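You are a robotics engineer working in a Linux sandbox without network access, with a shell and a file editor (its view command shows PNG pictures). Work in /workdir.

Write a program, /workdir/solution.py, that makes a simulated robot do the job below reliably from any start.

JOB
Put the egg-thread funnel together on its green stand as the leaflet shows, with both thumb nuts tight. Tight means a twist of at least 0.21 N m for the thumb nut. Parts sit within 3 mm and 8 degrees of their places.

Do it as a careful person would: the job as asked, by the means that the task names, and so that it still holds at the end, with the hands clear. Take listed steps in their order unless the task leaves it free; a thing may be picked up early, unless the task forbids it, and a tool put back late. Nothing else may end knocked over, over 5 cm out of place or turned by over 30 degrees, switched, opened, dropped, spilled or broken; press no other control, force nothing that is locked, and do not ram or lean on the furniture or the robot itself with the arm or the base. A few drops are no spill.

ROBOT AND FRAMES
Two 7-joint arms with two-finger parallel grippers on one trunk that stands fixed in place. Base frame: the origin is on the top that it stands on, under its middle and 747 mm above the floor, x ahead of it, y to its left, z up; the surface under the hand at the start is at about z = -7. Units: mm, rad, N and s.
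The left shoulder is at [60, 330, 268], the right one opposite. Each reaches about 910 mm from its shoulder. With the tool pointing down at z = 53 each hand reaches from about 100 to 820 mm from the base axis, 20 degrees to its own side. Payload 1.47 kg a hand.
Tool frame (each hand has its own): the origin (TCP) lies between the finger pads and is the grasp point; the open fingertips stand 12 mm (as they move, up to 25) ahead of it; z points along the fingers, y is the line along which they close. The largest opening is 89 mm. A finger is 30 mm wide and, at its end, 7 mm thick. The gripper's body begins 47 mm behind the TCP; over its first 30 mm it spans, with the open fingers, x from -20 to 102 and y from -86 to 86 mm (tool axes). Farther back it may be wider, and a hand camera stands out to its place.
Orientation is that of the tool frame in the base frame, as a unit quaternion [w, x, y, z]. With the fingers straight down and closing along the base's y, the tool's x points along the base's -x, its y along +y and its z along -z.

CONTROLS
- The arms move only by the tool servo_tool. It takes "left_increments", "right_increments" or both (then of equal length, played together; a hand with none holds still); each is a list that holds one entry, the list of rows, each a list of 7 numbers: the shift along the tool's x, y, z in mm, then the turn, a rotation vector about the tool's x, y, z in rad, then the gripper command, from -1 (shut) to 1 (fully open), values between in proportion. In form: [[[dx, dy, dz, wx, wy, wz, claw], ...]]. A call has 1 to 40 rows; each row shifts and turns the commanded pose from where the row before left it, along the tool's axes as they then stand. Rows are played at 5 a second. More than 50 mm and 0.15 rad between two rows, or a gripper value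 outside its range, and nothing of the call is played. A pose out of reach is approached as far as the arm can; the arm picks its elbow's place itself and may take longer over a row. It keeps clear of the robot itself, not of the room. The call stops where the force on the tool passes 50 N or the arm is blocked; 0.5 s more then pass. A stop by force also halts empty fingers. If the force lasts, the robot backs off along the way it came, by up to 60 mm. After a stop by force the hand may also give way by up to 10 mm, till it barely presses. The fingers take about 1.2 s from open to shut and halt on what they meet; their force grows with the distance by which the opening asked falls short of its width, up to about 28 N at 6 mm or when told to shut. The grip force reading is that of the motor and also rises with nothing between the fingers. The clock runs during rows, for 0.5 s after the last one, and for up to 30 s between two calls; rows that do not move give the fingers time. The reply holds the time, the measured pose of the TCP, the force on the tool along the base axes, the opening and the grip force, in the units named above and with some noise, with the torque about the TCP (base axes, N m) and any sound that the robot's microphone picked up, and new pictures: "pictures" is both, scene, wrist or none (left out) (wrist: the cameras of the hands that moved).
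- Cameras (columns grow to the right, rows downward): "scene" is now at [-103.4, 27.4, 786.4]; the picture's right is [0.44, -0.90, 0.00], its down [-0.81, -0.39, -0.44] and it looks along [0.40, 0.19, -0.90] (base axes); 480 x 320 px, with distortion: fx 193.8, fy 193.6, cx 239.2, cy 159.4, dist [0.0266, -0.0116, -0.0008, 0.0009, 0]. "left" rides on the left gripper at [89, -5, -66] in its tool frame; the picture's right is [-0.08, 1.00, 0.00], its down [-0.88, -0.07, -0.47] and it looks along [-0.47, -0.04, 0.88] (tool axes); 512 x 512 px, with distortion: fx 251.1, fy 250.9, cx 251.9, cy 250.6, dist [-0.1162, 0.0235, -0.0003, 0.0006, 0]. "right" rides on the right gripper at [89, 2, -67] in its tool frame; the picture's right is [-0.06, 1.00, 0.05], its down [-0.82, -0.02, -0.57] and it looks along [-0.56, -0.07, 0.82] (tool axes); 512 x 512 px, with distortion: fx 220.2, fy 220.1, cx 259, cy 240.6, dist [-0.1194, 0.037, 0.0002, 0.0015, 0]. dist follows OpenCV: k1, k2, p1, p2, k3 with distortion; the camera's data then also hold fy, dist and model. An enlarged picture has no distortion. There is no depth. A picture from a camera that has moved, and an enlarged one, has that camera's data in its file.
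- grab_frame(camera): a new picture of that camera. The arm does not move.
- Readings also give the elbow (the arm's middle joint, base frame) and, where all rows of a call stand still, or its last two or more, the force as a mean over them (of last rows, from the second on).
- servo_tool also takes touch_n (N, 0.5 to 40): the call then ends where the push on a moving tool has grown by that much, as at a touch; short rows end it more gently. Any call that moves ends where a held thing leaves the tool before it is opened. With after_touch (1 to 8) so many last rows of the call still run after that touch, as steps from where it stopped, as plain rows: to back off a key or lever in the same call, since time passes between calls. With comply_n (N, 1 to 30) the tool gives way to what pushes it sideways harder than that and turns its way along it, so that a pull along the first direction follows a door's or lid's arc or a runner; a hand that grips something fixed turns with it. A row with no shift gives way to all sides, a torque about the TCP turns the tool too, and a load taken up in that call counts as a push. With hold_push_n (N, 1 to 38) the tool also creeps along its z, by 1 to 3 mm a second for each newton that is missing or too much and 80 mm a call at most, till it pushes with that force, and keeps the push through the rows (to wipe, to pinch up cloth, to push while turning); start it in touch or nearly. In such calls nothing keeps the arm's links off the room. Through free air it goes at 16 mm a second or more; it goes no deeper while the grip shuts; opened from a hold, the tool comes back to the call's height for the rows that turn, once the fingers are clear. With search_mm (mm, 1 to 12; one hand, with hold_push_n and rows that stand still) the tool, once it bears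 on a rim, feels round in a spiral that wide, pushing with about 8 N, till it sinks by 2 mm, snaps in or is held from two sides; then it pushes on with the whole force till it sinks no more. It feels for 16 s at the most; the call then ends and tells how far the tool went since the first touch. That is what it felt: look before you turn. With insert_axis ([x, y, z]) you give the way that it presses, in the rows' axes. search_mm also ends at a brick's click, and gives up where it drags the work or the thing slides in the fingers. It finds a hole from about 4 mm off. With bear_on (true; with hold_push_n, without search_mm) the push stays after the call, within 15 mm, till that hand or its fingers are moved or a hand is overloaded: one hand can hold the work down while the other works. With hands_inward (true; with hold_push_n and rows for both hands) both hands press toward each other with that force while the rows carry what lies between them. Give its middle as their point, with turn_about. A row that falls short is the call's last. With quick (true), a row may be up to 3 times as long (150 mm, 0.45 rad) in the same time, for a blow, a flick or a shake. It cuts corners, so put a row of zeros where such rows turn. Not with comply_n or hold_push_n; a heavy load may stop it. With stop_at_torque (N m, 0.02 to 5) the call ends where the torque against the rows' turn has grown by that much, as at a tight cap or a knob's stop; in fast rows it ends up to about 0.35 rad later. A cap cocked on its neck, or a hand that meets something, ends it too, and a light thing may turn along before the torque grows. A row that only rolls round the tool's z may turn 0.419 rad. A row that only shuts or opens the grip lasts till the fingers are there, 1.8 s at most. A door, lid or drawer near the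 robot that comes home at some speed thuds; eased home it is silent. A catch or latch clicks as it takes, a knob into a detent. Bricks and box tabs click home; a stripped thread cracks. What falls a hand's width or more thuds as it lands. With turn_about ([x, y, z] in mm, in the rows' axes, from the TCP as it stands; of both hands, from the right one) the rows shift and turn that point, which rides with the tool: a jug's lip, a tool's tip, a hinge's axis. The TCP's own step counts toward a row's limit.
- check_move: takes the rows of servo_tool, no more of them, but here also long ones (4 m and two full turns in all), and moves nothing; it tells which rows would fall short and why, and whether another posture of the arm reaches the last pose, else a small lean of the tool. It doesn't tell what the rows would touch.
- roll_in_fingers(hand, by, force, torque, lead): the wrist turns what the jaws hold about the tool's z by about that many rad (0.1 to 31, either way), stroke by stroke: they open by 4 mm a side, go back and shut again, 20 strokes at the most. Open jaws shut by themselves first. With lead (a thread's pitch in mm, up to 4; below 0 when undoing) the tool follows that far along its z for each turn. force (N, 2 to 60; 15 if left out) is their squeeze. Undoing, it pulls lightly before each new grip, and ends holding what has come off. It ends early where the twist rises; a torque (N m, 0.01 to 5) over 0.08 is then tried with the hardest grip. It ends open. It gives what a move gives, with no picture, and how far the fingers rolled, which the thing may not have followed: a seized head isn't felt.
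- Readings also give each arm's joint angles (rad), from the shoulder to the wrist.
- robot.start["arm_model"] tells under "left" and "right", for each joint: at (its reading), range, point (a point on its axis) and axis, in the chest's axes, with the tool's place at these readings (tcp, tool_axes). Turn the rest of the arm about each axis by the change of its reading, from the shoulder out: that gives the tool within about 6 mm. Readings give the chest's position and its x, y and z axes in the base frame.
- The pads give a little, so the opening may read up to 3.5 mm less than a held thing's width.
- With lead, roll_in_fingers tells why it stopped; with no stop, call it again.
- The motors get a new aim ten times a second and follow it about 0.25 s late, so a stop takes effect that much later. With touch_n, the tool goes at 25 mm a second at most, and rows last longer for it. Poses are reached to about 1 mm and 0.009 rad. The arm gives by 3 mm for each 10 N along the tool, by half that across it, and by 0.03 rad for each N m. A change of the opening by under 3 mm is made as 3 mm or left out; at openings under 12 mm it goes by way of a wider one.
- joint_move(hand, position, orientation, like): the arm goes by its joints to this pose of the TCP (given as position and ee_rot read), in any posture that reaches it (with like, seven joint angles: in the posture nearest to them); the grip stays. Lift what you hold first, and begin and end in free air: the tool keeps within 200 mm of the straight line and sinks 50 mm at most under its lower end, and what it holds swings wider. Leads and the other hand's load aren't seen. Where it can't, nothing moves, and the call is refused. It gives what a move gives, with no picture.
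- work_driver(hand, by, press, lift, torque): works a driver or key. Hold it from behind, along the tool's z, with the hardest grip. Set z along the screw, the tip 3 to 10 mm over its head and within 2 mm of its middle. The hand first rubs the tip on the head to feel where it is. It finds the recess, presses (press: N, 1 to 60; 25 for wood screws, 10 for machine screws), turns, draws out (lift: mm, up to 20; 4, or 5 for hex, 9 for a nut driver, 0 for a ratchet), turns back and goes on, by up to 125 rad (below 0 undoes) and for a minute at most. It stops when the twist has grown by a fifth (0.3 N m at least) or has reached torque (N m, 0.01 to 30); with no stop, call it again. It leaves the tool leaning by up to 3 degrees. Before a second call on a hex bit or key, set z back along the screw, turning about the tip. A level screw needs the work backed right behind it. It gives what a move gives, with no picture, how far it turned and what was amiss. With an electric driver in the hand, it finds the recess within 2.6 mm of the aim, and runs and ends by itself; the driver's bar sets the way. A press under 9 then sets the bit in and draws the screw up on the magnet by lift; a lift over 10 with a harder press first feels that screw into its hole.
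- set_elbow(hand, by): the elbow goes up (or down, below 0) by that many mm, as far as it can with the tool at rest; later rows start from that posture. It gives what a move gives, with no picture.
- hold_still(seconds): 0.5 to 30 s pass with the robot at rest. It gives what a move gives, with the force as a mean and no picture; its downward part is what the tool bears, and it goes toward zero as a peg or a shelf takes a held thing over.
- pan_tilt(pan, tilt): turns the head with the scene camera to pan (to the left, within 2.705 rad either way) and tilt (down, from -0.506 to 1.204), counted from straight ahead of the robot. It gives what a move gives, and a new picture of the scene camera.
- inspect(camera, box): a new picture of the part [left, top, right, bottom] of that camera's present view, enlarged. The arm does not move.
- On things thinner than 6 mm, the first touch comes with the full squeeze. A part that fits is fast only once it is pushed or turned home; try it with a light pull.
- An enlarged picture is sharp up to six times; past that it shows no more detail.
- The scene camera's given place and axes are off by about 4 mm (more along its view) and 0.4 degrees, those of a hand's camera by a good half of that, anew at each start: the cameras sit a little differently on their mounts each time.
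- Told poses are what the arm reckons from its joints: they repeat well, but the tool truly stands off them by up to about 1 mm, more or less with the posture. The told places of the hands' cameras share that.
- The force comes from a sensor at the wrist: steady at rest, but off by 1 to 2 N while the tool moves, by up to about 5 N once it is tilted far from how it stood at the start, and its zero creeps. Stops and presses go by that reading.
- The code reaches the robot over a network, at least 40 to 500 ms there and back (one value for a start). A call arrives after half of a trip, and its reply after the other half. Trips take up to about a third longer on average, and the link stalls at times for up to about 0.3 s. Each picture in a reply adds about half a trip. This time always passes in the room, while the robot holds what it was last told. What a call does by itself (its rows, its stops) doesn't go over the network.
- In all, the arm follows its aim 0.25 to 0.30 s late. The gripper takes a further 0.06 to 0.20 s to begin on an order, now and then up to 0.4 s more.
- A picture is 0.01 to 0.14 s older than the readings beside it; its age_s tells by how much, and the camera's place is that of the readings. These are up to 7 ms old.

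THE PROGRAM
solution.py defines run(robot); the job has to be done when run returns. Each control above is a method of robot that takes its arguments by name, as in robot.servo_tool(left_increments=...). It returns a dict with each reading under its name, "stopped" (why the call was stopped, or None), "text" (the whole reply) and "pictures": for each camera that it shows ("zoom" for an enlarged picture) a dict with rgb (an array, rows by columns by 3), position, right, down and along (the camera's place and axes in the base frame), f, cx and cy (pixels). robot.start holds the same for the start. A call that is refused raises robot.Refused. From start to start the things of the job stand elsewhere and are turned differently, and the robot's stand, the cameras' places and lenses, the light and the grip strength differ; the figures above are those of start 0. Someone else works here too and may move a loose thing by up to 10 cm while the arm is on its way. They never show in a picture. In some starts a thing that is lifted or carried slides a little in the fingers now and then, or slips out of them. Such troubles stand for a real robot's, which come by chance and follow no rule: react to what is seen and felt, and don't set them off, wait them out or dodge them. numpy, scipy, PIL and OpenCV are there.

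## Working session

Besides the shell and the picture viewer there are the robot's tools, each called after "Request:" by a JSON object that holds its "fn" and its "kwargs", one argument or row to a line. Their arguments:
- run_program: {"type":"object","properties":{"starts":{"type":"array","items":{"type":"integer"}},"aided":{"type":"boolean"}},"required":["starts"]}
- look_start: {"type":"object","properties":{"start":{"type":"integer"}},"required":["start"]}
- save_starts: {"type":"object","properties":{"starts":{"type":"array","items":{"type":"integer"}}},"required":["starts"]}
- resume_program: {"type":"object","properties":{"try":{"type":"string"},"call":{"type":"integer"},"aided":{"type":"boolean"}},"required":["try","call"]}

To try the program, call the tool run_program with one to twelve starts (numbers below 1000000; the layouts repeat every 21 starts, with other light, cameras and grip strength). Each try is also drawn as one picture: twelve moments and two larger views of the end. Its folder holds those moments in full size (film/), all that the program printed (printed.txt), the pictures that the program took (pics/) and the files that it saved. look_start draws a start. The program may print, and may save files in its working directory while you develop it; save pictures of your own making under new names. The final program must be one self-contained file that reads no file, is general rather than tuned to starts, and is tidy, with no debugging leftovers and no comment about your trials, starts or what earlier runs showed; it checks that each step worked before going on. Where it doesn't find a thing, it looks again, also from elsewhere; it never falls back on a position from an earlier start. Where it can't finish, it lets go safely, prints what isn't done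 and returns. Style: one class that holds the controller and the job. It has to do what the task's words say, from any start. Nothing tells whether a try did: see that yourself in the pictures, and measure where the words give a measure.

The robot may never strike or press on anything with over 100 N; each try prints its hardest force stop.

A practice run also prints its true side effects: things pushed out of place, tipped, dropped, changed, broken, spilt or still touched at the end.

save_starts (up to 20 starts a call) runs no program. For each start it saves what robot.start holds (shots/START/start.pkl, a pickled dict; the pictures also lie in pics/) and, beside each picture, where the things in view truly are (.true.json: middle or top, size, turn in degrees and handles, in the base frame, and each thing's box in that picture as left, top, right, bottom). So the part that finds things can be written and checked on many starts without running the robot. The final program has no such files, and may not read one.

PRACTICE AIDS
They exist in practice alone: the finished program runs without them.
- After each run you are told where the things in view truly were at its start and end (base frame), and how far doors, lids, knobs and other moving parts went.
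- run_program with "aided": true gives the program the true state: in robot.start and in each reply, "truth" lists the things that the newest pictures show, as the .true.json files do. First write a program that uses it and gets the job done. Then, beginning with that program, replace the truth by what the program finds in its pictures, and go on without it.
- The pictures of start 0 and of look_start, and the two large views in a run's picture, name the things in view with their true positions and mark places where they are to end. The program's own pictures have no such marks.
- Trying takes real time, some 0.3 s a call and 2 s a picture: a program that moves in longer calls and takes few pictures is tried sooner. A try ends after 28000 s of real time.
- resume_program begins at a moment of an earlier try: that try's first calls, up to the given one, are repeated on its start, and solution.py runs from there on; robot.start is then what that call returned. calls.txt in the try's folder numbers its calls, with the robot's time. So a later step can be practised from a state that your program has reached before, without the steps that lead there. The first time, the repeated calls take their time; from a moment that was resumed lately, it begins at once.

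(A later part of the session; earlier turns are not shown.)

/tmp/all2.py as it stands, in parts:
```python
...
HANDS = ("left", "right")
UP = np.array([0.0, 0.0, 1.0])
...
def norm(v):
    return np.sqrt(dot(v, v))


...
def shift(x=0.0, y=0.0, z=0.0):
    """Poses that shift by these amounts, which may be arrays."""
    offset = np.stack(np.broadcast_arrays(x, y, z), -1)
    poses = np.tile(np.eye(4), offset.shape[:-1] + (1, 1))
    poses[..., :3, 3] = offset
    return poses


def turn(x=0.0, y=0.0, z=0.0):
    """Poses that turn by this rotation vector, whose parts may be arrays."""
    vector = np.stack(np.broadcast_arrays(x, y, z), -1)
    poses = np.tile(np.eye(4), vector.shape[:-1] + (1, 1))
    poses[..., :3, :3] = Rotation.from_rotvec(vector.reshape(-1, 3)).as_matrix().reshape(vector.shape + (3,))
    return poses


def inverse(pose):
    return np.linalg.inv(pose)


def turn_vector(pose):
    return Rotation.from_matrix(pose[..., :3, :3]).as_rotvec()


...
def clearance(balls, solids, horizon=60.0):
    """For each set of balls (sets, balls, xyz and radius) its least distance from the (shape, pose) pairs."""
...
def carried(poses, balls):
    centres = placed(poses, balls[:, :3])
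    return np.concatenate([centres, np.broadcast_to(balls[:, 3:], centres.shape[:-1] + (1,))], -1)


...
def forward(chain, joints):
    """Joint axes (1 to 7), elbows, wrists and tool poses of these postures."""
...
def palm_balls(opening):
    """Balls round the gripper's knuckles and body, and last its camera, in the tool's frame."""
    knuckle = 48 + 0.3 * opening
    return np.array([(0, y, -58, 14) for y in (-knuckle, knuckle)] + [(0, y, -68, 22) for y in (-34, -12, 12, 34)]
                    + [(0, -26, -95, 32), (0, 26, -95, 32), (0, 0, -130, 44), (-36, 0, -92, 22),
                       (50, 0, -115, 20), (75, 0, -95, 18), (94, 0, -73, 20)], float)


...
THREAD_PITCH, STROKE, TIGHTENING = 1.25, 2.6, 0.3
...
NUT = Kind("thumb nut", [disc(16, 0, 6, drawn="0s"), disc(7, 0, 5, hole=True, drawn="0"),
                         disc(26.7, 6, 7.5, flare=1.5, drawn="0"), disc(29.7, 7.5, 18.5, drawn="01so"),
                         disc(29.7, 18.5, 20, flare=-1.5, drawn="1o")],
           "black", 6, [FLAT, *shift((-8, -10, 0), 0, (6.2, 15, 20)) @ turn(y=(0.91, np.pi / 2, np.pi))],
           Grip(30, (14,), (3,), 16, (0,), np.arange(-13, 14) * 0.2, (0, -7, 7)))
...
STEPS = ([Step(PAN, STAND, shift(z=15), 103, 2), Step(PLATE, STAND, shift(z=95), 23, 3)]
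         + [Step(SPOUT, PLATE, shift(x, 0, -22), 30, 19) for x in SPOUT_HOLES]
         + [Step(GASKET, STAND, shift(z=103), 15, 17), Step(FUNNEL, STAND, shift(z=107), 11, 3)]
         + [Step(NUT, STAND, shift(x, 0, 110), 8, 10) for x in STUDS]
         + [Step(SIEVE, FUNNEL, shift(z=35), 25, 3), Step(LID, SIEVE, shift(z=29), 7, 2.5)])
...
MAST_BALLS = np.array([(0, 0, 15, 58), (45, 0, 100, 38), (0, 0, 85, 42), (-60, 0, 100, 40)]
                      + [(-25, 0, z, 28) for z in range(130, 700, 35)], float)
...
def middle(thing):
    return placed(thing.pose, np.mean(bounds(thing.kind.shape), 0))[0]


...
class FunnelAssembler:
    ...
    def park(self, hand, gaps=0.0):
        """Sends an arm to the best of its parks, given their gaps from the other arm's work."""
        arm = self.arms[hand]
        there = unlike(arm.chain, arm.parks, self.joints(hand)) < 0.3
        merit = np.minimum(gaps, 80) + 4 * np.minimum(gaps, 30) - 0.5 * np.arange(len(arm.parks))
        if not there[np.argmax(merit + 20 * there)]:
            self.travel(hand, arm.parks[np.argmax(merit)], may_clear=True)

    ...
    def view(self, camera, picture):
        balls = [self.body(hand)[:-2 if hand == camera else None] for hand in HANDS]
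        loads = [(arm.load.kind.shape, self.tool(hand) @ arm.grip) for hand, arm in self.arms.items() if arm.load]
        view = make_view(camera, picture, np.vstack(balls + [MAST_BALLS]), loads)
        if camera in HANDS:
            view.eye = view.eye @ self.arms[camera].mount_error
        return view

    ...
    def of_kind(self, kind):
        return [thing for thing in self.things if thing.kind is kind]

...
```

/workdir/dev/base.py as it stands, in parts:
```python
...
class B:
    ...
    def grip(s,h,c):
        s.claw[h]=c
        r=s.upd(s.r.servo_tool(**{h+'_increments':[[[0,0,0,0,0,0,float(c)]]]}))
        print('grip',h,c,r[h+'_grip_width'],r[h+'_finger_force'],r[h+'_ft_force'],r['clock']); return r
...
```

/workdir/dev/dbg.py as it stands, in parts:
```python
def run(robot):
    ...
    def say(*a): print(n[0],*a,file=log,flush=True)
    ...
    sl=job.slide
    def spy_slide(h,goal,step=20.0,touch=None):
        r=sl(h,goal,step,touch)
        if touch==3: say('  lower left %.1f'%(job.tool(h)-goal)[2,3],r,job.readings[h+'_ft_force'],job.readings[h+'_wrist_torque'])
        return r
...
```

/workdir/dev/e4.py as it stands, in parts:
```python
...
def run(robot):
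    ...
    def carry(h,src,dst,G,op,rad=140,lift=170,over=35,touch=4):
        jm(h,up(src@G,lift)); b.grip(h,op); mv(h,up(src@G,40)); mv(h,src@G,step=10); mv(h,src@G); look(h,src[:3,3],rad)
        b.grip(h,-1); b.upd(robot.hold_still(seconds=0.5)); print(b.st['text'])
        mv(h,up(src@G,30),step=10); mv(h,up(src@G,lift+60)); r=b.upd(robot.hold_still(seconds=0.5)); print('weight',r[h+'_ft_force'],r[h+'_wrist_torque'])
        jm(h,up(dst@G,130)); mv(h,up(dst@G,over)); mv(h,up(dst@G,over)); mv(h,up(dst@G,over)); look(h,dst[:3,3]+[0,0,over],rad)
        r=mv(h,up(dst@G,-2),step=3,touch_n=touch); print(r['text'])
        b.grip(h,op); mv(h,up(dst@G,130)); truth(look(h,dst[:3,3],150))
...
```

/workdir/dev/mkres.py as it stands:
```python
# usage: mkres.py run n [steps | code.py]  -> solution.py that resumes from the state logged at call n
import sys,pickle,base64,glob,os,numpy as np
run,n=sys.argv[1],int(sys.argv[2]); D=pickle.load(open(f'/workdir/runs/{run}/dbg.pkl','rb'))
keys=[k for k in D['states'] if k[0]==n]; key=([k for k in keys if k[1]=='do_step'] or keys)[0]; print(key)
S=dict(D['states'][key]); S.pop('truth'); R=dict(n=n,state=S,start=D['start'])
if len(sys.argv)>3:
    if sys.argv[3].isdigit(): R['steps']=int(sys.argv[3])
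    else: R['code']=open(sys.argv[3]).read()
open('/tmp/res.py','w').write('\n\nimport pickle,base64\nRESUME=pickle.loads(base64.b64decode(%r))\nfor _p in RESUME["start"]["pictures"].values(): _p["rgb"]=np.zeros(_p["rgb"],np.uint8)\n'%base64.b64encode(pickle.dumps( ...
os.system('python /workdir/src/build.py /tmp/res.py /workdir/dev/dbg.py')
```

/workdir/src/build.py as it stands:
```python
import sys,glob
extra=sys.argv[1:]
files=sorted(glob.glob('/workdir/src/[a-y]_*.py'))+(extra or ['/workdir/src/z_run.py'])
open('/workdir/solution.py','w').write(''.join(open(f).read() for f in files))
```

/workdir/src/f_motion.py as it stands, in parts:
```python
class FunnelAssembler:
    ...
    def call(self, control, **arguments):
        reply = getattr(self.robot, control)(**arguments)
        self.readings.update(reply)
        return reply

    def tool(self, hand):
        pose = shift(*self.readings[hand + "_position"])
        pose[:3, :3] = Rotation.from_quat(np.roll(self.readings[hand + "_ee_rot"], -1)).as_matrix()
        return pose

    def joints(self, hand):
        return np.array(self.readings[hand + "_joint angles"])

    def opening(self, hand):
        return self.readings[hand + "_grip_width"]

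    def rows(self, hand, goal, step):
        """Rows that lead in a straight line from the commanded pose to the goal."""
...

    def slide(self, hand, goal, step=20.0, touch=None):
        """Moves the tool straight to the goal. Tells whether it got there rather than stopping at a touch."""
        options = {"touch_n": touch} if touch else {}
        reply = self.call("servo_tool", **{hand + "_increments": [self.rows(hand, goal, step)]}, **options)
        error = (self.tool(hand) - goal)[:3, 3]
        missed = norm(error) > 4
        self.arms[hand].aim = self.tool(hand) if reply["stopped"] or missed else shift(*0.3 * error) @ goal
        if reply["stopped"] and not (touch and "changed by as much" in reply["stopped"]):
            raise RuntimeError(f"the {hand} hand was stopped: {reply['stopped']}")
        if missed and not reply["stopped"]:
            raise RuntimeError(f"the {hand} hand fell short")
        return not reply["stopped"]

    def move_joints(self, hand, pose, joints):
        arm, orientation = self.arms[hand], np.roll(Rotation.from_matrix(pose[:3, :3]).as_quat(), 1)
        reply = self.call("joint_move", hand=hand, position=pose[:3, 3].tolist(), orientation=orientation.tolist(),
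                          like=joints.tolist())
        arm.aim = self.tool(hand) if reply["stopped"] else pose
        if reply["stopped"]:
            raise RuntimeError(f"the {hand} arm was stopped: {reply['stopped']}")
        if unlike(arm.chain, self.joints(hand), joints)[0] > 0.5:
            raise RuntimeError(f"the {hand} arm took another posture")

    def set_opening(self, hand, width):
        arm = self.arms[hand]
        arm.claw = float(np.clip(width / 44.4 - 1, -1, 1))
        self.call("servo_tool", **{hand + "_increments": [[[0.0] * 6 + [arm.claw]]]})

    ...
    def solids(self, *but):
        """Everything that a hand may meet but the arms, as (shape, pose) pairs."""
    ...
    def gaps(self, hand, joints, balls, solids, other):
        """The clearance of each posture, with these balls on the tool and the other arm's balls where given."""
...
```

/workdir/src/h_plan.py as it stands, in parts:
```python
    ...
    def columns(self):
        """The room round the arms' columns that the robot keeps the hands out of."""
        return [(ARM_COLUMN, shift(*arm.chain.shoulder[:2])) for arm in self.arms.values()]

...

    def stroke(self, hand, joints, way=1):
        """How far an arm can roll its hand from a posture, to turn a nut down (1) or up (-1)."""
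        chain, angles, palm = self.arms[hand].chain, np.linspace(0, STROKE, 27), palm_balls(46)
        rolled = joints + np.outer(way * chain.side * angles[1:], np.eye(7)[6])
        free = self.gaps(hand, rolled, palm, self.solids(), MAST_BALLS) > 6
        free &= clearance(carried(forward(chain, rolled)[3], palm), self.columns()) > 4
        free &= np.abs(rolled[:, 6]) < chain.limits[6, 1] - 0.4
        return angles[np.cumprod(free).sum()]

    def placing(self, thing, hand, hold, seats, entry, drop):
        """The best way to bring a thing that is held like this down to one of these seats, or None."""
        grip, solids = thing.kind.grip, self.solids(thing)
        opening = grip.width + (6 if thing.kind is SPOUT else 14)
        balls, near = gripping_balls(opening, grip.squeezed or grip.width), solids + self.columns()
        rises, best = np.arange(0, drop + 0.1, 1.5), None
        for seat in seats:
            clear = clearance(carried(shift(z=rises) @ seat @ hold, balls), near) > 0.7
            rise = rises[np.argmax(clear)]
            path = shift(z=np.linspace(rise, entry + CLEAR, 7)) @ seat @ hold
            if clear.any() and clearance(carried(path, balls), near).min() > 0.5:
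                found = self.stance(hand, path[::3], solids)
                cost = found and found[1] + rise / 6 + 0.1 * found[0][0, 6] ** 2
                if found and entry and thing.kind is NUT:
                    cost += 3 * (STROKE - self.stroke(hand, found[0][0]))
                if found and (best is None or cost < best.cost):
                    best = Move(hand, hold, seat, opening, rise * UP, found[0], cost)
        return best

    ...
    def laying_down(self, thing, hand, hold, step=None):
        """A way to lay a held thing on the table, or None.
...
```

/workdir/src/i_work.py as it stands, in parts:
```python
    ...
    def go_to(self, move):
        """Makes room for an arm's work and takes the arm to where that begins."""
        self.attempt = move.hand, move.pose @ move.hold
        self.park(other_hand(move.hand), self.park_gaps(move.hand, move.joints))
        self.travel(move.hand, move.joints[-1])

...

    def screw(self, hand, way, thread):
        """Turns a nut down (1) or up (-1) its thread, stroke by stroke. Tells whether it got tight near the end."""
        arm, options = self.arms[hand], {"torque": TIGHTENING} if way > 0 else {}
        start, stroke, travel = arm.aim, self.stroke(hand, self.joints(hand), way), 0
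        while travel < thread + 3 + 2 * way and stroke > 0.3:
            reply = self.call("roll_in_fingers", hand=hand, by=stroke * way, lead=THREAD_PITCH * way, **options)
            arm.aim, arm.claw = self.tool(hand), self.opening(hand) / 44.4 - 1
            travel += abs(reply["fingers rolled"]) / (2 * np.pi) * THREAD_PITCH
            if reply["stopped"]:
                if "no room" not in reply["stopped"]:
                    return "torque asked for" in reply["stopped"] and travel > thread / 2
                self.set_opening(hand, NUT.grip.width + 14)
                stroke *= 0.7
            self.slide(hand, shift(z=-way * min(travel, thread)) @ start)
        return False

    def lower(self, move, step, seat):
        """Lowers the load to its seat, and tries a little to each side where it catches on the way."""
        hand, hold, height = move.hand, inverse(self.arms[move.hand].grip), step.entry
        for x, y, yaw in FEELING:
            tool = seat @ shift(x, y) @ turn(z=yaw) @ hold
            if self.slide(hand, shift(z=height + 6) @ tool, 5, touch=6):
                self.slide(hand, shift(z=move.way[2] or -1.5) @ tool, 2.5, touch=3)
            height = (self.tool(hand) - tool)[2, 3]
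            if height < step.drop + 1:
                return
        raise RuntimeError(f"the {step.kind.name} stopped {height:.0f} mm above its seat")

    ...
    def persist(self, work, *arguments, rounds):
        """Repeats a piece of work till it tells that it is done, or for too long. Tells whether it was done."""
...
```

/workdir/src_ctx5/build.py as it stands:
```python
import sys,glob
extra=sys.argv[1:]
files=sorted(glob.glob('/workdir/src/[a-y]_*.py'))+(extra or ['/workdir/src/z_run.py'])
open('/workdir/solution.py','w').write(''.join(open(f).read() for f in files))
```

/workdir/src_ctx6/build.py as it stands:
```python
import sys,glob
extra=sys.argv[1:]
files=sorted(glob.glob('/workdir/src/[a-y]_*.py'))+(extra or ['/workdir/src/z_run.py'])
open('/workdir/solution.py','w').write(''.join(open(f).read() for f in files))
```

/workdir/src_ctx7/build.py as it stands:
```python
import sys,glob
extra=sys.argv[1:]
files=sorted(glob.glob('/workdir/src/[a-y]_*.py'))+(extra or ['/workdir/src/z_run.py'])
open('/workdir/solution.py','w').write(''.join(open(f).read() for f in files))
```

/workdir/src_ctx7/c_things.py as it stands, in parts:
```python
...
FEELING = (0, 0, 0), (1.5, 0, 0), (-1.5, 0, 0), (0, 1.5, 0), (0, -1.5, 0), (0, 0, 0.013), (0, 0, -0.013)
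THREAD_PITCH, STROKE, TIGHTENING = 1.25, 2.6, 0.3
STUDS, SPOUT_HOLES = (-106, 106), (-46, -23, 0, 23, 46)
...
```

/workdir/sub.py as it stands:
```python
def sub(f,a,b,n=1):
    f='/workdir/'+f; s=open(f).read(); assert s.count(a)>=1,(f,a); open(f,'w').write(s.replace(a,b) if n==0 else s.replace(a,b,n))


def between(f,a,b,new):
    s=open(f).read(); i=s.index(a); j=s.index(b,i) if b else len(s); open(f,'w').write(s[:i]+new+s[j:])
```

```bash
cd /workdir && export OMP_NUM_THREADS=1 OPENBLAS_NUM_THREADS=1 && grep -rh "changed by as much" runs/0*/printed.txt runs/0*/log.txt | head -2 | cut -c1-250; python - <<'E'
from sub import sub, between
between('src/f_motion.py','    def slide','        error = (self.tool','''    def slide(self, hand, goal, step=20.0, **limit):
        """Moves the tool straight to the goal. Tells whether it got there rather than stopping at a force's limit."""
        reply = self.call("servo_tool", **{hand + "_increments": [self.rows(hand, goal, step)]}, **limit)
''')
sub('src/f_motion.py','''not (touch and "changed by as much" in reply["stopped"]):''','''not any(words in reply["stopped"] for words in ("changed by as much", "torque grew")):''')
for f in ('src/i_work.py','src/g_find.py'): sub(f,'touch=','touch_n=',0)
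between('src/i_work.py','    def screw','    def lower','''    def screw(self, hand, way, thread):
        """Turns a nut down (1) or up (-1) its thread, stroke by stroke. Tells whether it got tight near the end."""
        start, stroke = self.arms[hand].aim, max(self.stroke(hand, self.joints(hand), way), 0.4)
        lead, limit = THREAD_PITCH * stroke / (2 * np.pi), TIGHTENING if way > 0 else 3 * TIGHTENING
        for travel in np.arange(lead, thread + 3 + 2 * way, lead):
            level = shift(z=-way * min(travel, thread)) @ start
            self.set_opening(hand, 0)
            if self.opening(hand) < NUT.grip.width - 4:
                return False
            if not self.slide(hand, level @ turn(z=way * stroke), stop_at_torque=limit):
                return travel > thread / 2
            self.set_opening(hand, NUT.grip.width + 10)
            self.slide(hand, level)
        return False

''')
between('src/h_plan.py','    def stroke','    def placing','''    def stroke(self, hand, joints, way=1):
        """How far an arm can roll its hand from a posture, to turn a nut down (1) or up (-1), with room to spare."""
        chain, angles, palm = self.arms[hand].chain, np.arange(-0.2, STROKE + 0.25, 0.1), palm_balls(46)
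        rolled = joints + np.outer(way * chain.side * angles, np.eye(7)[6])
        free = self.gaps(hand, rolled, palm, self.solids(), MAST_BALLS) > 6
        free &= clearance(carried(forward(chain, rolled)[3], palm), self.columns()) > 4
        free &= np.abs(rolled[:, 6]) < chain.limits[6, 1] - 0.3
        return angles[np.cumprod(free[1:]).sum() * free[0]] - 0.2

''')
sub('dev/dbg.py','''    def spy_slide(h,goal,step=20.0,touch=None):
        r=sl(h,goal,step,touch)
        if touch==3:''','''    strokes=[0]
    def spy_slide(h,goal,step=20.0,**k):
        r=sl(h,goal,step,**k)
        if 'stop_at_torque' in k:
            strokes[0]+=1
            if not r or strokes[0]%8==1: say('  roll [',strokes[0],r,job.tool(h)[:3,3],job.joints(h),job.readings[h+'_ft_force'],job.readings[h+'_wrist_torque'])
            if not r: strokes[0]=0
        if k.get('touch_n')==3:''')
E
python dev/mkres.py 034_start14 338
```

```text
move right [264.49  92.11  39.  ] err [-0.19  0.19  1.9 ] [-0.04 -0.11  0.24] stopped in row 13 (right hand): the force on the tool changed by as much as was asked; the commanded pose now lies on the row's line, as far along as the tool got q [ 1.2  
stopped in row 13 (right hand): the force on the tool changed by as much as was asked; the commanded pose now lies on the row's line, as far along as the tool got
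(338, 'do_step')
```

Request:
{"fn": "resume_program", "kwargs": {
  "try": "034_start14",
  "call": 338,
  "aided": true
}}

```text
start 14: the program ran to its end; ended at 1097 s after 251 calls; force stops 0; side effects: none; picture: runs/037_start14/film.png
truly, at the start (base frame, mm): drip pan middle [306.0, 98.0, 10.0], turned -80.0 degrees; spout plate middle [-7.0, 643.0, 19.0], turned 79.0 degrees; gasket middle [98.0, 598.0, 17.0], turned 70.0 degrees; copper funnel middle [291.0, 597.0, 27.0], turned 111.0 degrees; brass spout middle [330.0, -113.0, 3.0], turned 135.0 degrees; brass spout middle [175.0, -44.0, 3.0], turned -179.0 degrees; brass spout middle [319.0, 328.0, 3.0], turned 67.0 degrees; brass spout middle [521.0, -12.0, 3.0], turned -121.0 degrees; brass spout middle [401.0, 17.0, 3.0], turned -80.0 degrees; yolk sieve middle [168.0, -187.0, 15.0], turned -40.0 degrees; funnel lid middle [419.0, 152.0, 13.0], turned -90.0 degrees; thumb nut middle [375.0, -39.0, 7.0], turned 81.0 degrees; thumb nut middle [87.0, 196.0, 7.0], turned 25.0 degrees; leaflet middle [550.0, 374.0, 130.0], turned -77.0 degrees; spout rack middle [222.0, 39.0, 15.0], turned -76.0 degrees; funnel stand middle [204.0, 309.0, 56.0], turned -72.0 degrees
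truly, at the end (base frame, mm): drip pan middle [203.0, 310.0, 24.0], turned -72.0 degrees; spout plate middle [204.0, 309.0, 96.0], turned 108.0 degrees; gasket middle [204.0, 309.0, 102.0], turned -72.0 degrees; copper funnel middle [204.0, 309.0, 134.0], turned -72.0 degrees; yolk sieve middle [203.0, 309.0, 157.0], turned -72.0 degrees; funnel lid middle [204.0, 309.0, 184.0], turned 108.0 degrees; thumb nut middle [171.0, 410.0, 117.0], turned -138.0 degrees; thumb nut middle [237.0, 208.0, 117.0], turned -149.0 degrees; plate rest middle [55.0, 615.0, 6.0], turned -107.0 degrees
The funnel is together.
calls 589 clock 1097.1
```

```bash
cd /workdir && cut -c1-170 runs/037_start14/log.txt | grep -v "do_step\|fit sight" | head -60
```

```text
338 seat thumb nut p-0 ^0 t 544
347   lower left 9.3 False [0.5, 0.0, 1.4] [0.08, 0.09, 0.01]
349   roll [ 1 True [170.9 409.5 148.6] [-0.1 -1.6 -0.4  3.1 -0.4  1.6 -0.4] [-2.5, 4.7, -2.9] [-0.06, -0.01, 0.05]
381   roll [ 9 True [170.5 409.5 146. ] [-0.2 -1.6 -0.4  3.1 -0.4  1.6 -0.4] [-1.7, 3.4, -0.1] [0.05, 0.06, 0.05]
413   roll [ 17 True [170.7 409.2 143.8] [-0.1 -1.7 -0.5  3.1 -0.5  1.7 -0.3] [-3.2, 3.0, -0.2] [-0.01, 0.05, 0.05]
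425   SHORT left hand out of reach, approached as far as the arm can: row 10 (row 10: the arm would meet the robot's body; short by 0.0 mm and 0.122 rad)
429   SHORT left hand out of reach, approached as far as the arm can: row 13 (row 13: the arm would meet the robot's body; short by 0.0 mm and 0.122 rad)
431   SHORT left hand out of reach, approached as far as the arm can: row 12 (row 12: the arm would meet the robot's body; short by 0.0 mm and 0.122 rad)
433   SHORT left hand out of reach, approached as far as the arm can: row 12 (row 12: the arm would meet the robot's body; short by 0.0 mm and 0.122 rad)
435   SHORT left hand out of reach, approached as far as the arm can: row 12 (row 12: the arm would meet the robot's body; short by 0.0 mm and 0.105 rad)
437   STOP servo_tool stopped in row 11 (left hand): the torque grew by the amount asked; the commanded pose is now the measured one
437   roll [ 23 False [171.2 409.2 143.3] [-0.1 -1.7 -0.5  3.1 -0.5  1.7  0.4] [-0.9, 0.2, 1.0] [-0.03, -0.02, -0.01]
437 let_go w 29.3 f 27.7 z 111.9 t 780
441   fit check_seat thumb nut sup 0.65 moved [1.1 0.4 0.9] [-0.  -0.2  0. ] err [ 0.7 -0.5  1. ] tilt 0.2/0
441 pick thumb nut [ 86.9 196.    7. ] right p-0 c4.0 w46 t 783
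457 seat thumb nut p0 ^0 t 814
469   lower left 9.9 False [0.5, -0.3, 0.4] [0.01, 0.12, -0.02]
471   roll [ 1 True [236.3 207.2 151.4] [ 1.5  0.4 -0.3  1.8  0.2  0.9  2.3] [0.3, -0.8, 0.0] [-0.03, -0.19, 0.0]
503   roll [ 9 True [236.5 206.9 148.8] [ 1.5  0.4 -0.3  1.8  0.1  0.9  2.3] [1.9, -2.0, 3.6] [-0.06, -0.26, 0.03]
527   STOP servo_tool stopped in row 10 (right hand): the torque grew by the amount asked; the commanded pose is now the measured one
527   roll [ 15 False [236.2 207.6 145.1] [ 1.3  0.4 -0.   1.8  0.   0.9  1. ] [1.0, 0.4, 0.1] [-0.26, 0.03, -0.27]
527 let_go w 29.3 f 27.6 z 112.3 t 1004
531   fit check_seat thumb nut sup 0.65 moved [ 2.1 -0.5  2.5] [-0.4  0.2 -0. ] err [ 1.2 -0.4  2.8] tilt 0.4/0
531 pick sieve [ 168.4 -187.5   15. ] left p0 c2.6 w66 t 1007
548 seat sieve p-0 ^0 t 1038
556   lower left 2.0 False [-0.3, 0.0, -0.1] [-0.02, -0.01, 0.01]
556 let_go w 49.9 f 27.1 z 142.4 t 1052
560   fit check_seat sieve sup 0.86 moved [-0.9 -0.   0.2] [-0.2 -0.  -0.1] err [-0.4  0.1  0.5] tilt 0.2/0
560 pick lid [418.8 151.5  12.7] left p0 c0.7 w36 t 1055
571 seat lid p-0 ^0 t 1072
583   lower left 1.0 True [-0.5, -0.5, 1.5] [0.07, -0.04, 0.0]
583 let_go w 20.0 f 27.6 z 170.8 t 1089
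587   fit check_seat lid sup 0.74 moved [ 0.1 -0.4 -0.5] [-0.2 -0.6  0.1] err [-0.5 -0.  -0.2] tilt 0.6/0
587 leave left t 1092
589 leave right t 1097
```

```bash
cd /workdir && export OMP_NUM_THREADS=1 OPENBLAS_NUM_THREADS=1 && python - <<'E'
from sub import sub, between
between('src/i_work.py','    def screw','    def lower','''    def tighten(self, hand):
        """Turns a snug nut on in small steps. Tells whether the wrist then measures the torque that is wanted."""
        for _ in range(6):
            self.slide(hand, self.arms[hand].aim @ turn(z=0.04))
            if self.readings[hand + "_wrist_torque"][2] > TIGHTENING:
                return True
        return False

    def screw(self, hand, way, thread):
        """Turns a nut down (1) or up (-1) its thread, stroke by stroke. Tells whether it got tight near the end."""
        start, stroke = self.arms[hand].aim, max(self.stroke(hand, self.joints(hand), way), 0.4)
        lead, limit = THREAD_PITCH * stroke / (2 * np.pi), {"stop_at_torque": SNUG} if way > 0 else {}
        for travel in np.arange(lead, thread + 3 + 2 * way, lead):
            level = shift(z=-way * min(travel, thread)) @ start
            self.set_opening(hand, 0)
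            if self.opening(hand) < NUT.grip.width - 4:
                return False
            if not self.slide(hand, level @ turn(z=way * stroke), **limit) and self.tighten(hand):
                return travel > thread / 2
            self.set_opening(hand, NUT.grip.width + 10)
            self.slide(hand, level)
        return False

''')
sub('src/c_things.py','THREAD_PITCH, STROKE, TIGHTENING = 1.25, 2.6, 0.3','THREAD_PITCH, STROKE, SNUG, TIGHTENING = 1.25, 2.6, 0.27, 0.35')
between('src/f_motion.py','        error = (self.tool','    def move_joints','''        tool, why = self.tool(hand), reply["stopped"]
        error, turned = (tool - goal)[:3, 3], norm(turn_vector(inverse(goal) @ tool))
        self.arms[hand].aim = tool if why or norm(error) > 4 or turned > 0.05 else shift(*0.3 * error) @ goal
        if why and "changed by as much" not in why and "torque grew" not in why:
            raise RuntimeError(f"the {hand} hand was stopped: {why}")
        if norm(error) > 4 and not why:
            raise RuntimeError(f"the {hand} hand fell short")
        return not why

''')
sub('dev/dbg.py',"        if k.get('touch_n')==3:","        if sys._getframe(1).f_code.co_name=='tighten': say('  tighten',job.readings[h+'_wrist_torque'])\n        if k.get('touch_n')==3:")
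E
cat dev/x_drop.py; grep -n "pick thumb\|seat thumb\|do_step thumb" runs/034_start11/log.txt; sed -n '330,346p' runs/034_start11/calls.txt
```

```text
rng=np.random.default_rng(1)
NM={'funnel':'copper funnel','spout':'brass spout','sieve':'yolk sieve','lid':'funnel lid'}
def true_of(kind,near):
    for pan in (-0.5,0.5,0):
        r=job.call('pan_tilt',pan=pan,tilt=1.1)
        ts=[t for t in r['truth'] if t['name']==NM.get(kind.name,kind.name) and all(norm(middle(o)-t['centre'])>6 for o in job.of_kind(kind))]
        if ts: return ts[0]
for kind,count in ((NUT,4),(NUT,4),(LID,3),(SIEVE,3),(PAN,3),(FUNNEL,3),(GASKET,2),(PLATE,2)):
    step=[s for s in STEPS if s.kind is kind][0]
    for k in range(count):
        try:
            thing=job.of_kind(kind)[-1]
            for _ in range(3):
                g=sorted(islice(job.grasps(thing),6),key=lambda m:m.cost)[0]; job.pick(thing,g); h=g.hand; arm=job.arms[h]
                if arm.load: break
            if k==0:
                job.slide(h,shift(z=-20)@arm.aim); at=job.tool(h)[:3,3]; job.let_go(h,kind.grip.width+12)
            else:
                m=job.laying_down(thing,h,inverse(arm.grip)); job.go_to(m)
                a=rng.uniform(0,6.28); d=np.array([np.cos(a),np.sin(a),0]); T=arm.aim
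                T=shift(*T[:3,3]+100*UP)@turn(*rng.normal(0,0.15,3))@shift(*-T[:3,3])@T; at=T[:3,3]
                with suppress(RuntimeError): job.slide(h,shift(*-70*d)@T,30)
                rows=job.rows(h,shift(*50*d)@T,30); arm.claw=(kind.grip.width+12)/44.4-1
                for r in rows[1:]: r[6]=arm.claw
                job.call('servo_tool',**{h+'_increments':[rows]}); arm.aim=job.tool(h); arm.load=None
            job.things=[t for t in job.things if t is not thing]
            job.call('hold_still',seconds=2); job.park(h)
            t=true_of(kind,at); print(kind.name,k,'from',at,'->',t and (t['centre'],t['tilt']))
            if t is None: break
            if t['tilt']>8:
                job.things.append(make_thing(RACK._replace(name='spout rack',shape=[disc(max(t['size']),-25,25)]),shift(*t['centre']))); break
            job.find_again(kind,shift(*t['centre']))
        except (RuntimeError,IndexError,AttributeError) as e:
            print(kind.name,k,'error',e); break
120:317 do_step thumb nut t 482
121:317 pick thumb nut [111.3 -42.1   3.9] left p-23 c1.0 w46 t 482
124:330 do_step thumb nut t 505
127:335 pick thumb nut [526.4 -26.5   3.8] left p-0 c2.6 w46 t 517
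130:345 do_step thumb nut t 533
131:345 seat thumb nut p0 ^0 t 533
153:389   fit check_seat thumb nut sup 0.63 moved [ 0.1 -1.2  0.6] [-0.  -0.1 -0. ] err [-0.4  0.4  0.7] tilt 0.1/0
154:389 do_step thumb nut t 747
155:389 pick thumb nut [ 393.6 -174.4    3.9] left p0 c4.4 w46 t 747
158:400 do_step thumb nut t 764
159:400 seat thumb nut p0 ^0 t 764
181:444   fit check_seat thumb nut sup 0.65 moved [ 0.4 -0.6  0.3] [-0.7 -0.2 -0. ] err [ 0.3 -0.   0.6] tilt 0.7/0
330 504.8 s servo_tool
331 510.3 s joint_move
332 511.7 s servo_tool
333 513.9 s servo_tool
334 515.3 s servo_tool
335 516.9 s servo_tool
336 519.9 s servo_tool
337 522.0 s joint_move
338 522.1 s inspect
339 525.9 s servo_tool
340 526.0 s inspect
341 526.9 s servo_tool
342 528.8 s servo_tool
343 530.2 s servo_tool
344 531.5 s servo_tool
345 533.1 s servo_tool
346 535.1 s joint_move
```

```bash
cd /workdir && export OMP_NUM_THREADS=1 OPENBLAS_NUM_THREADS=1 && cat > dev/x_tumble.py <<'E'
rng=np.random.default_rng(globals().get('SEED',1))
def true_of(kind):
    for pan in (-0.5,0.5,0):
        r=job.call('pan_tilt',pan=pan,tilt=1.1); job.view('scene',r['pictures']['scene'])
        ts=[t for t in r['truth'] if t['name']==kind.name and all(norm(middle(o)-t['centre'])>8 for o in job.of_kind(kind))]
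        if ts: return ts[0]
for step in STEPS[:2]:
    for k in range(6):
        for _ in range(6):
            if not any(a.load for a in job.arms.values()): job.persist(job.do_step,step,rounds=1)
        h=[h for h in HANDS if job.arms[h].load][0]; arm=job.arms[h]; thing=arm.load
        m=job.laying_down(thing,h,inverse(arm.grip)); job.go_to(m)
        a=rng.uniform(0,6.28); d=np.array([np.cos(a),np.sin(a),0]); T=arm.aim
        T=shift(*T[:3,3]+50*UP)@turn(*rng.normal(0,0.3,2),0)@shift(*-T[:3,3])@T; at=T[:3,3]
        with suppress(RuntimeError): job.slide(h,shift(*-50*d)@T,30)
        rows=job.rows(h,shift(*30*d)@T,20); arm.claw=42/44.4-1
        for r in rows[1:]: r[6]=arm.claw
        job.call('servo_tool',**{h+'_increments':[rows]}); arm.aim=job.tool(h); arm.load=None
        job.things=[t for t in job.things if t is not thing]; thing.pose=job.tool(h)@arm.grip; job.lost.append(thing)
        job.call('hold_still',seconds=2); job.park(h)
        t=true_of(NUT); say('DROP',k,'from',at,'->',t and (t['centre'],t['tilt']))
        if t is None or t['tilt']>8: break
    say('RESULT',job.persist(job.do_step,step,rounds=40))
E
python dev/mkres.py 034_start11 345 dev/x_tumble.py
```

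```text
(345, 'do_step')
```

Request:
{"fn": "resume_program", "kwargs": {
  "try": "034_start11",
  "call": 345,
  "aided": true
}}

```text
start 11: the program ran to its end; ended at 1359 s after 421 calls; force stops 0; side effects: none; picture: runs/038_start11/film.png
truly, at the start (base frame, mm): drip pan middle [396.0, -8.0, 7.0], turned -90.0 degrees; spout plate middle [97.0, 565.0, 16.0], turned 131.0 degrees; gasket middle [184.0, 611.0, 14.0], turned 128.0 degrees; copper funnel middle [370.0, 541.0, 24.0], turned -91.0 degrees; brass spout middle [582.0, 85.0, -1.0], turned -160.0 degrees; brass spout middle [530.0, -96.0, -1.0], turned 64.0 degrees; brass spout middle [342.0, 387.0, -1.0], turned -56.0 degrees; brass spout middle [213.0, -145.0, -1.0], turned 78.0 degrees; brass spout middle [326.0, -210.0, -1.0], turned -5.0 degrees; yolk sieve middle [393.0, 186.0, 12.0], turned 104.0 degrees; funnel lid middle [291.0, 17.0, 10.0], turned -83.0 degrees; thumb nut middle [526.0, -27.0, 4.0], turned -120.0 degrees; thumb nut middle [111.0, -43.0, 4.0], turned 74.0 degrees; spout rack middle [218.0, 21.0, 12.0], turned -84.0 degrees; leaflet middle [584.0, 369.0, 126.0], turned -92.0 degrees; funnel stand middle [225.0, 289.0, 53.0], turned -84.0 degrees
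truly, at the end (base frame, mm): drip pan middle [225.0, 289.0, 21.0], turned 96.0 degrees; spout plate middle [225.0, 290.0, 93.0], turned 96.0 degrees; gasket middle [224.0, 289.0, 99.0], turned 96.0 degrees; copper funnel middle [224.0, 288.0, 131.0], turned 96.0 degrees; yolk sieve middle [393.0, 186.0, 12.0], turned 104.0 degrees; funnel lid middle [291.0, 17.0, 10.0], turned -83.0 degrees; thumb nut middle [273.0, 469.0, 8.0], turned -35.0 degrees; thumb nut middle [236.0, 183.0, 114.0], turned 99.0 degrees; spout rack middle [218.0, 21.0, 12.0], turned -84.0 degrees; funnel stand middle [225.0, 289.0, 53.0], turned -84.0 degrees
Trying again: the thumb nut didn't get tight.
Trying again: the thumb nut isn't where it was.
The thumb nut wasn't found.
The thumb nut wasn't found.
Traceback (most recent call last):
  File "solution.py", line 1879, in run
    if RES and RES.get('code'): exec(RES['code'],dict(globals(),job=job,say=say,robot=robot,truth=truth))
                                ~~~~^^^^^^^^^^^^^^^^^^^^^^^^^^^^^^^^^^^^^^^^^^^^^^^^^^^^^^^^^^^^^^^^^^^^^
  File "<string>", line 23, in <module>
  File "solution.py", line 1735, in persist
    if self.readings["clock"] < deadline and work(*arguments):
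                                             ~~~~^^^^^^^^^^^^
  File "solution.py", line 1822, in g
    try: return f(*a,**k)
                ~^^^^^^^^
  File "solution.py", line 1712, in do_step
    self.find_again(step.host if self.missing(step.host) else step.kind)
    ~~~~~~~~~~~~~~~^^^^^^^^^^^^^^^^^^^^^^^^^^^^^^^^^^^^^^^^^^^^^^^^^^^^^
  File "solution.py", line 1851, in spy_find
    if misses[0]>=2: raise KeyError('dev stop: not found twice')
                     ^^^^^^^^^^^^^^^^^^^^^^^^^^^^^^^^^^^^^^^^^^^
KeyError: 'dev stop: not found twice'

calls 766 clock 1358.5
```

```bash
cd /workdir && cut -c1-170 runs/038_start11/log.txt | grep -v "do_step" | head -100
```

```text
353 DROP 0 from [469.  -44.4 109.6] -> ([535.0, 17.0, 7.0], 52)
353 find_again thumb nut t 549
372   fit find_again thumb nut sup 0.52 moved [ 0.3 -1.5  0.5] [-0.7 -1.   2.2] err [-0.1 -0.5 -0.6] tilt 51.2/52
372   adopt [('1.10', [535.0, 16.0, 6.0], True)] ['err [-0.1 -0.5 -0.6] tilt 51.2/52']
372 pick thumb nut [535.   16.5   6.2] left p18 c2.5 w46 t 584
376   fit sight thumb nut sup 0.70 moved [-0.5  1.5  1.5] [ 0.5 -1.1 -1.3] err [-0.5  1.   0.7] tilt 51.0/52
378   fit sight thumb nut sup 0.67 moved [-0.5  0.1  0.3] [-0.2 -0.   0.5] err [-1.   1.1  1. ] tilt 50.9/52
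383 lay_down left t 604
387 let_go w 29.7 f 27.7 z 0.7 t 618
389 pick thumb nut [ 393.6 -174.4    3.9] right p0 c2.0 w46 t 621
396   fit sight thumb nut sup 0.60 moved [-1.3  0.1  0.1] [0. 0. 0.] err [-0.7  0.7  0. ] tilt 0.0/0
398   fit sight thumb nut sup 0.63 moved [ 0.1 -0.1  0.1] [0. 0. 0.] err [-0.5  0.6  0.1] tilt 0.0/0
403 seat thumb nut p-0 ^0 t 644
411   fit sight_host stand sup 0.71 moved [-0.4 -0.7  0.2] [ 0.   0.  -0.2] err [-0.7 -0.4  0.2] tilt 0.0/0
412   fit sight_load thumb nut sup 0.76 moved [0.1 0.  0. ] [-0.6 -0.   0. ] err [ 0.6 -0.6  0.3] tilt 0.6/2
414   lower left 9.0 False [0.3, 0.2, 0.0] [-0.06, 0.07, 0.01]
416   roll [ 1 True [235.9 183.  146.9] [ 1.5  0.3 -0.2  1.9  0.1  0.9  2.4] [-0.2, 0.2, -0.4] [0.03, -0.09, 0.0]
448   roll [ 9 True [235.8 182.5 144.2] [ 1.4  0.3 -0.2  1.9  0.1  0.9  2.4] [2.0, -2.1, 1.4] [-0.09, -0.06, 0.04]
476   STOP servo_tool stopped in row 4 (right hand): the torque grew by the amount asked; the commanded pose is now the measured one
476   roll [ 16 False [236.3 183.  140.9] [ 1.1  0.3  0.1  1.9 -0.   0.9  0.4] [0.7, 0.6, -0.8] [0.2, 0.14, -0.18]
477   tighten [0.18, 0.08, 0.2]
478   tighten [-0.15, -0.1, 0.2]
479   tighten [0.19, 0.09, 0.33]
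480   tighten [0.23, 0.13, 0.44]
480 let_go w 29.9 f 28.1 z 111.7 t 832
483   fit sight_host stand sup 0.75 moved [-0.4  0.2  0. ] [0.  0.  0.1] err [-1.  -0.3  0.3] tilt 0.0/0
484   fit check_seat thumb nut sup 0.65 moved [ 0.8 -0.2  0.1] [-0.6 -0.  -0. ] err [0.1 0.2 0.4] tilt 0.6/0
484 RESULT True
484 pick thumb nut [469.7 -45.    3.9] left p0 c4.1 w46 t 835
494   fit sight thumb nut sup 0.60 moved [-1.7  0.4  0.1] [0. 0. 0.] err [-0.1  0.4 -0. ] tilt 0.0/0
496   fit sight thumb nut sup 0.64 moved [-0.3 -0.2  0.2] [0. 0. 0.] err [-0.3  0.2  0.2] tilt 0.0/0
513 DROP 0 from [ 392.7 -173.5  109.6] -> None
513 find_again thumb nut t 886
522   fit find_again thumb nut sup 0.52 moved [-0.8 -0.3 -4.3] [  61.7 -164.3  -10.3] 
522   adopt [('1.10', [260.0, -275.0, -1.0], True)] ['']
522 pick thumb nut [ 260.2 -274.9   -0.8] left p-7 c5.0 w46 t 899
530   fit sight thumb nut sup 0.63 moved [ 1.5 -0.6  0.2] [-4.  -1.8  0.7] 
532   fit sight thumb nut sup 0.59 moved [-0.1  0.2  0.2] [ 0.6  2.1 -0.1] 
537 seat thumb nut p-0 ^0 t 924
545   fit sight_host stand sup 0.72 moved [ 0.1 -0.  -0. ] [-0.  -0.  -0.1] err [-0.9 -0.3  0.3] tilt 0.0/0
546   fit sight_load thumb nut sup 0.57 moved [ 0.3 -0.2  1.2] [-1.4  2.6 -0. ] err [ 1.3 -0.  -3.1] tilt 2.9/173
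548   lower left 7.1 False [-0.8, -0.4, 1.2] [0.0, -0.11, 0.01]
550   roll [ 1 True [211.6 393.  143.4] [ 0.6 -1.8 -0.8  3.  -0.9  1.8 -1.5] [-0.2, -0.1, 1.2] [0.01, -0.09, 0.01]
582   roll [ 9 True [211.4 394.  139.7] [ 0.5 -1.8 -0.8  3.1 -0.9  1.8 -1.5] [-0.5, -0.3, 0.6] [0.03, -0.09, 0.02]
583   SOUND heard: thud
585 let_go w 0.0 f 23.2 z 112.5 t 1039
587   ERROR the thumb nut didn't get tight
587 pick thumb nut [213.  394.1 116.4] left p-0 c5.7 w46 t 1042
590   fit sight thumb nut sup 0.36 moved [-9.5  5.2 -3.2] [-0.  -0.   0.1] err [-69.5 -69.7 105.1] tilt 0.3/80
590   ERROR the thumb nut isn't where it was
591 find_again thumb nut t 1049
601   fit find_again thumb nut sup 0.39 moved [ 0.4 -0.2 -2.2] [ 44.  -17.5   1.7] err [ 1.9  2.6 -4.3] tilt 4.8/80
601   adopt [('0.82', [275.0, 472.0, 4.0], False)] []
606   fit find_again thumb nut sup 0.47 moved [ 0.1 -0.9 -2.8] [-0.3 -2.3  0.1] err [-58.6 -74.7  -0.8] tilt 2.6/80
606   adopt [('1.00', [214.0, 394.0, 7.0], False)] []
610   fit find_again thumb nut sup 0.19 moved [ 9.3 -4.1 -5.8] [  46.9 -105.1  -99.1] err [-147.3  -86.3    0.8] tilt 3.9/80
610   adopt [('0.41', [126.0, 383.0, 9.0], False)] []
615   fit find_again thumb nut sup 0.28 moved [-0.3 -0.9 -0.2] [-1.4  0.1 -0.3] err [-100.3  -66.2   -2.5] tilt 53.5/80
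615   adopt [('0.59', [173.0, 403.0, 5.0], False)] []
619   fit find_again thumb nut sup 0.22 moved [0.1 1.5 1.9] [1. 3. 0.] err [-107.2  111.6 -101.3] tilt 3.2/0
619   adopt [('0.47', [129.0, 295.0, 13.0], False)] []
676   fit find_again thumb nut sup 0.31 moved [2.1 0.8 1.2] [ 5.7 -3.7  0.5] err [4.7 4.9 0.6] tilt 96.8/80
676   adopt [('0.66', [278.0, 474.0, 9.0], False)] []
681   fit find_again thumb nut sup 0.25 moved [-3.1 18.9  1.4] [ 0.2 -0.6  0.6] err [  16.5 -148.4 -106.6] tilt 89.4/0
681   adopt [('0.54', [252.0, 35.0, 7.0], False)] []
686   fit find_again thumb nut sup 0.26 moved [ 1.3 -1.4 -0.3] [ 0.1 -1.  -3.4] err [248.  492.1  60.7] tilt 89.7/80
686   adopt [('0.55', [521.0, 961.0, 69.0], False)] []
691   fit find_again thumb nut sup 0.06 moved [-3.   2.1 -2.5] [ 0.1  0.6 -0. ] err [-109.4 -452.5 -107.5] tilt 1.6/0
691   adopt [('0.12', [127.0, -270.0, 7.0], False)] []
696   fit find_again thumb nut sup 0.16 moved [-2.5  2.6 12.1] [  -3.1  -18.9 -153.6] err [-239.8 -217.5    3.5] tilt 75.0/0
696   adopt [('0.33', [-4.0, -34.0, 117.0], False)] []
696 find_again thumb nut t 1236
745   fit find_again thumb nut sup 0.31 moved [-0.2 -2.4 -0.1] [ 0.3 -2.5  4.7] err [ 0.7  0.6 -1.4] tilt 50.2/80
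745   adopt [('0.66', [274.0, 470.0, 7.0], False)] []
750   fit find_again thumb nut sup 0.10 moved [-2.6  1.7  0.3] [ 0.4 -5.1  3. ] err [ -97.6 -511.5 -101.4] tilt 53.7/0
750   adopt [('0.20', [138.0, -328.0, 13.0], False)] []
755   fit find_again thumb nut sup 0.21 moved [ 1.7 -3.7  0.7] [-1.2 11.4  1.9] err [  76.6 -214.1 -106.7] tilt 78.6/0
755   adopt [('0.46', [313.0, -31.0, 7.0], False)] []
762   fit find_again thumb nut sup 0.18 moved [-0.5  0.7 -0.4] [-2.5 14.7  2. ] err [451.2 116.9  44.5] tilt 75.2/0
762   adopt [('0.38', [687.0, 300.0, 158.0], False)] []
766   fit find_again thumb nut sup 0.19 moved [ 1.4 -0.1 -0.4] [ 2.9 -0.  -0.1] err [-232.8   92.7 -104.4] tilt 3.0/0
766   adopt [('0.40', [3.0, 276.0, 10.0], False)] []
766 Traceback (most recent call last):
  File "solution.py", line 1879, in run
    if RES and RES.get('code'): exec(RES['code'],dict(globals(),job=job,say=say,robot=robot,truth=truth))
                                ~~~~^^^^^^^^^^^^^^^^^^^^^^^^^^^^^^^^^^^^^^^^^^^^^^^^^^^^^^^^^^^^^^^^^^^^^
  File "<string>", line 23, in <module>
  File "solution.py", line 1735, in persist
    if self.readings["clock"] < deadline and work(*arguments):
                                             ~~~~^^^^^^^^^^^^
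  File "solution.py", line 1822, in g
    try: return f(*a,**k)
                ~^^^^^^^^
    self.find_again(step.host if self.missing(step.host) else step.kind)
    ~~~~~~~~~~~~~~~^^^^^^^^^^^^^^^^^^^^^^^^^^^^^^^^^^^^^^^^^^^^^^^^^^^^^
  File "solution.py", line 1851, in spy_find
    if misses[0]>=2: raise KeyError('dev stop: not found twice')
                     ^^^^^^^^^^^^^^^^^^^^^^^^^^^^^^^^^^^^^^^^^^^
KeyError: 'dev stop: not found twice'
```

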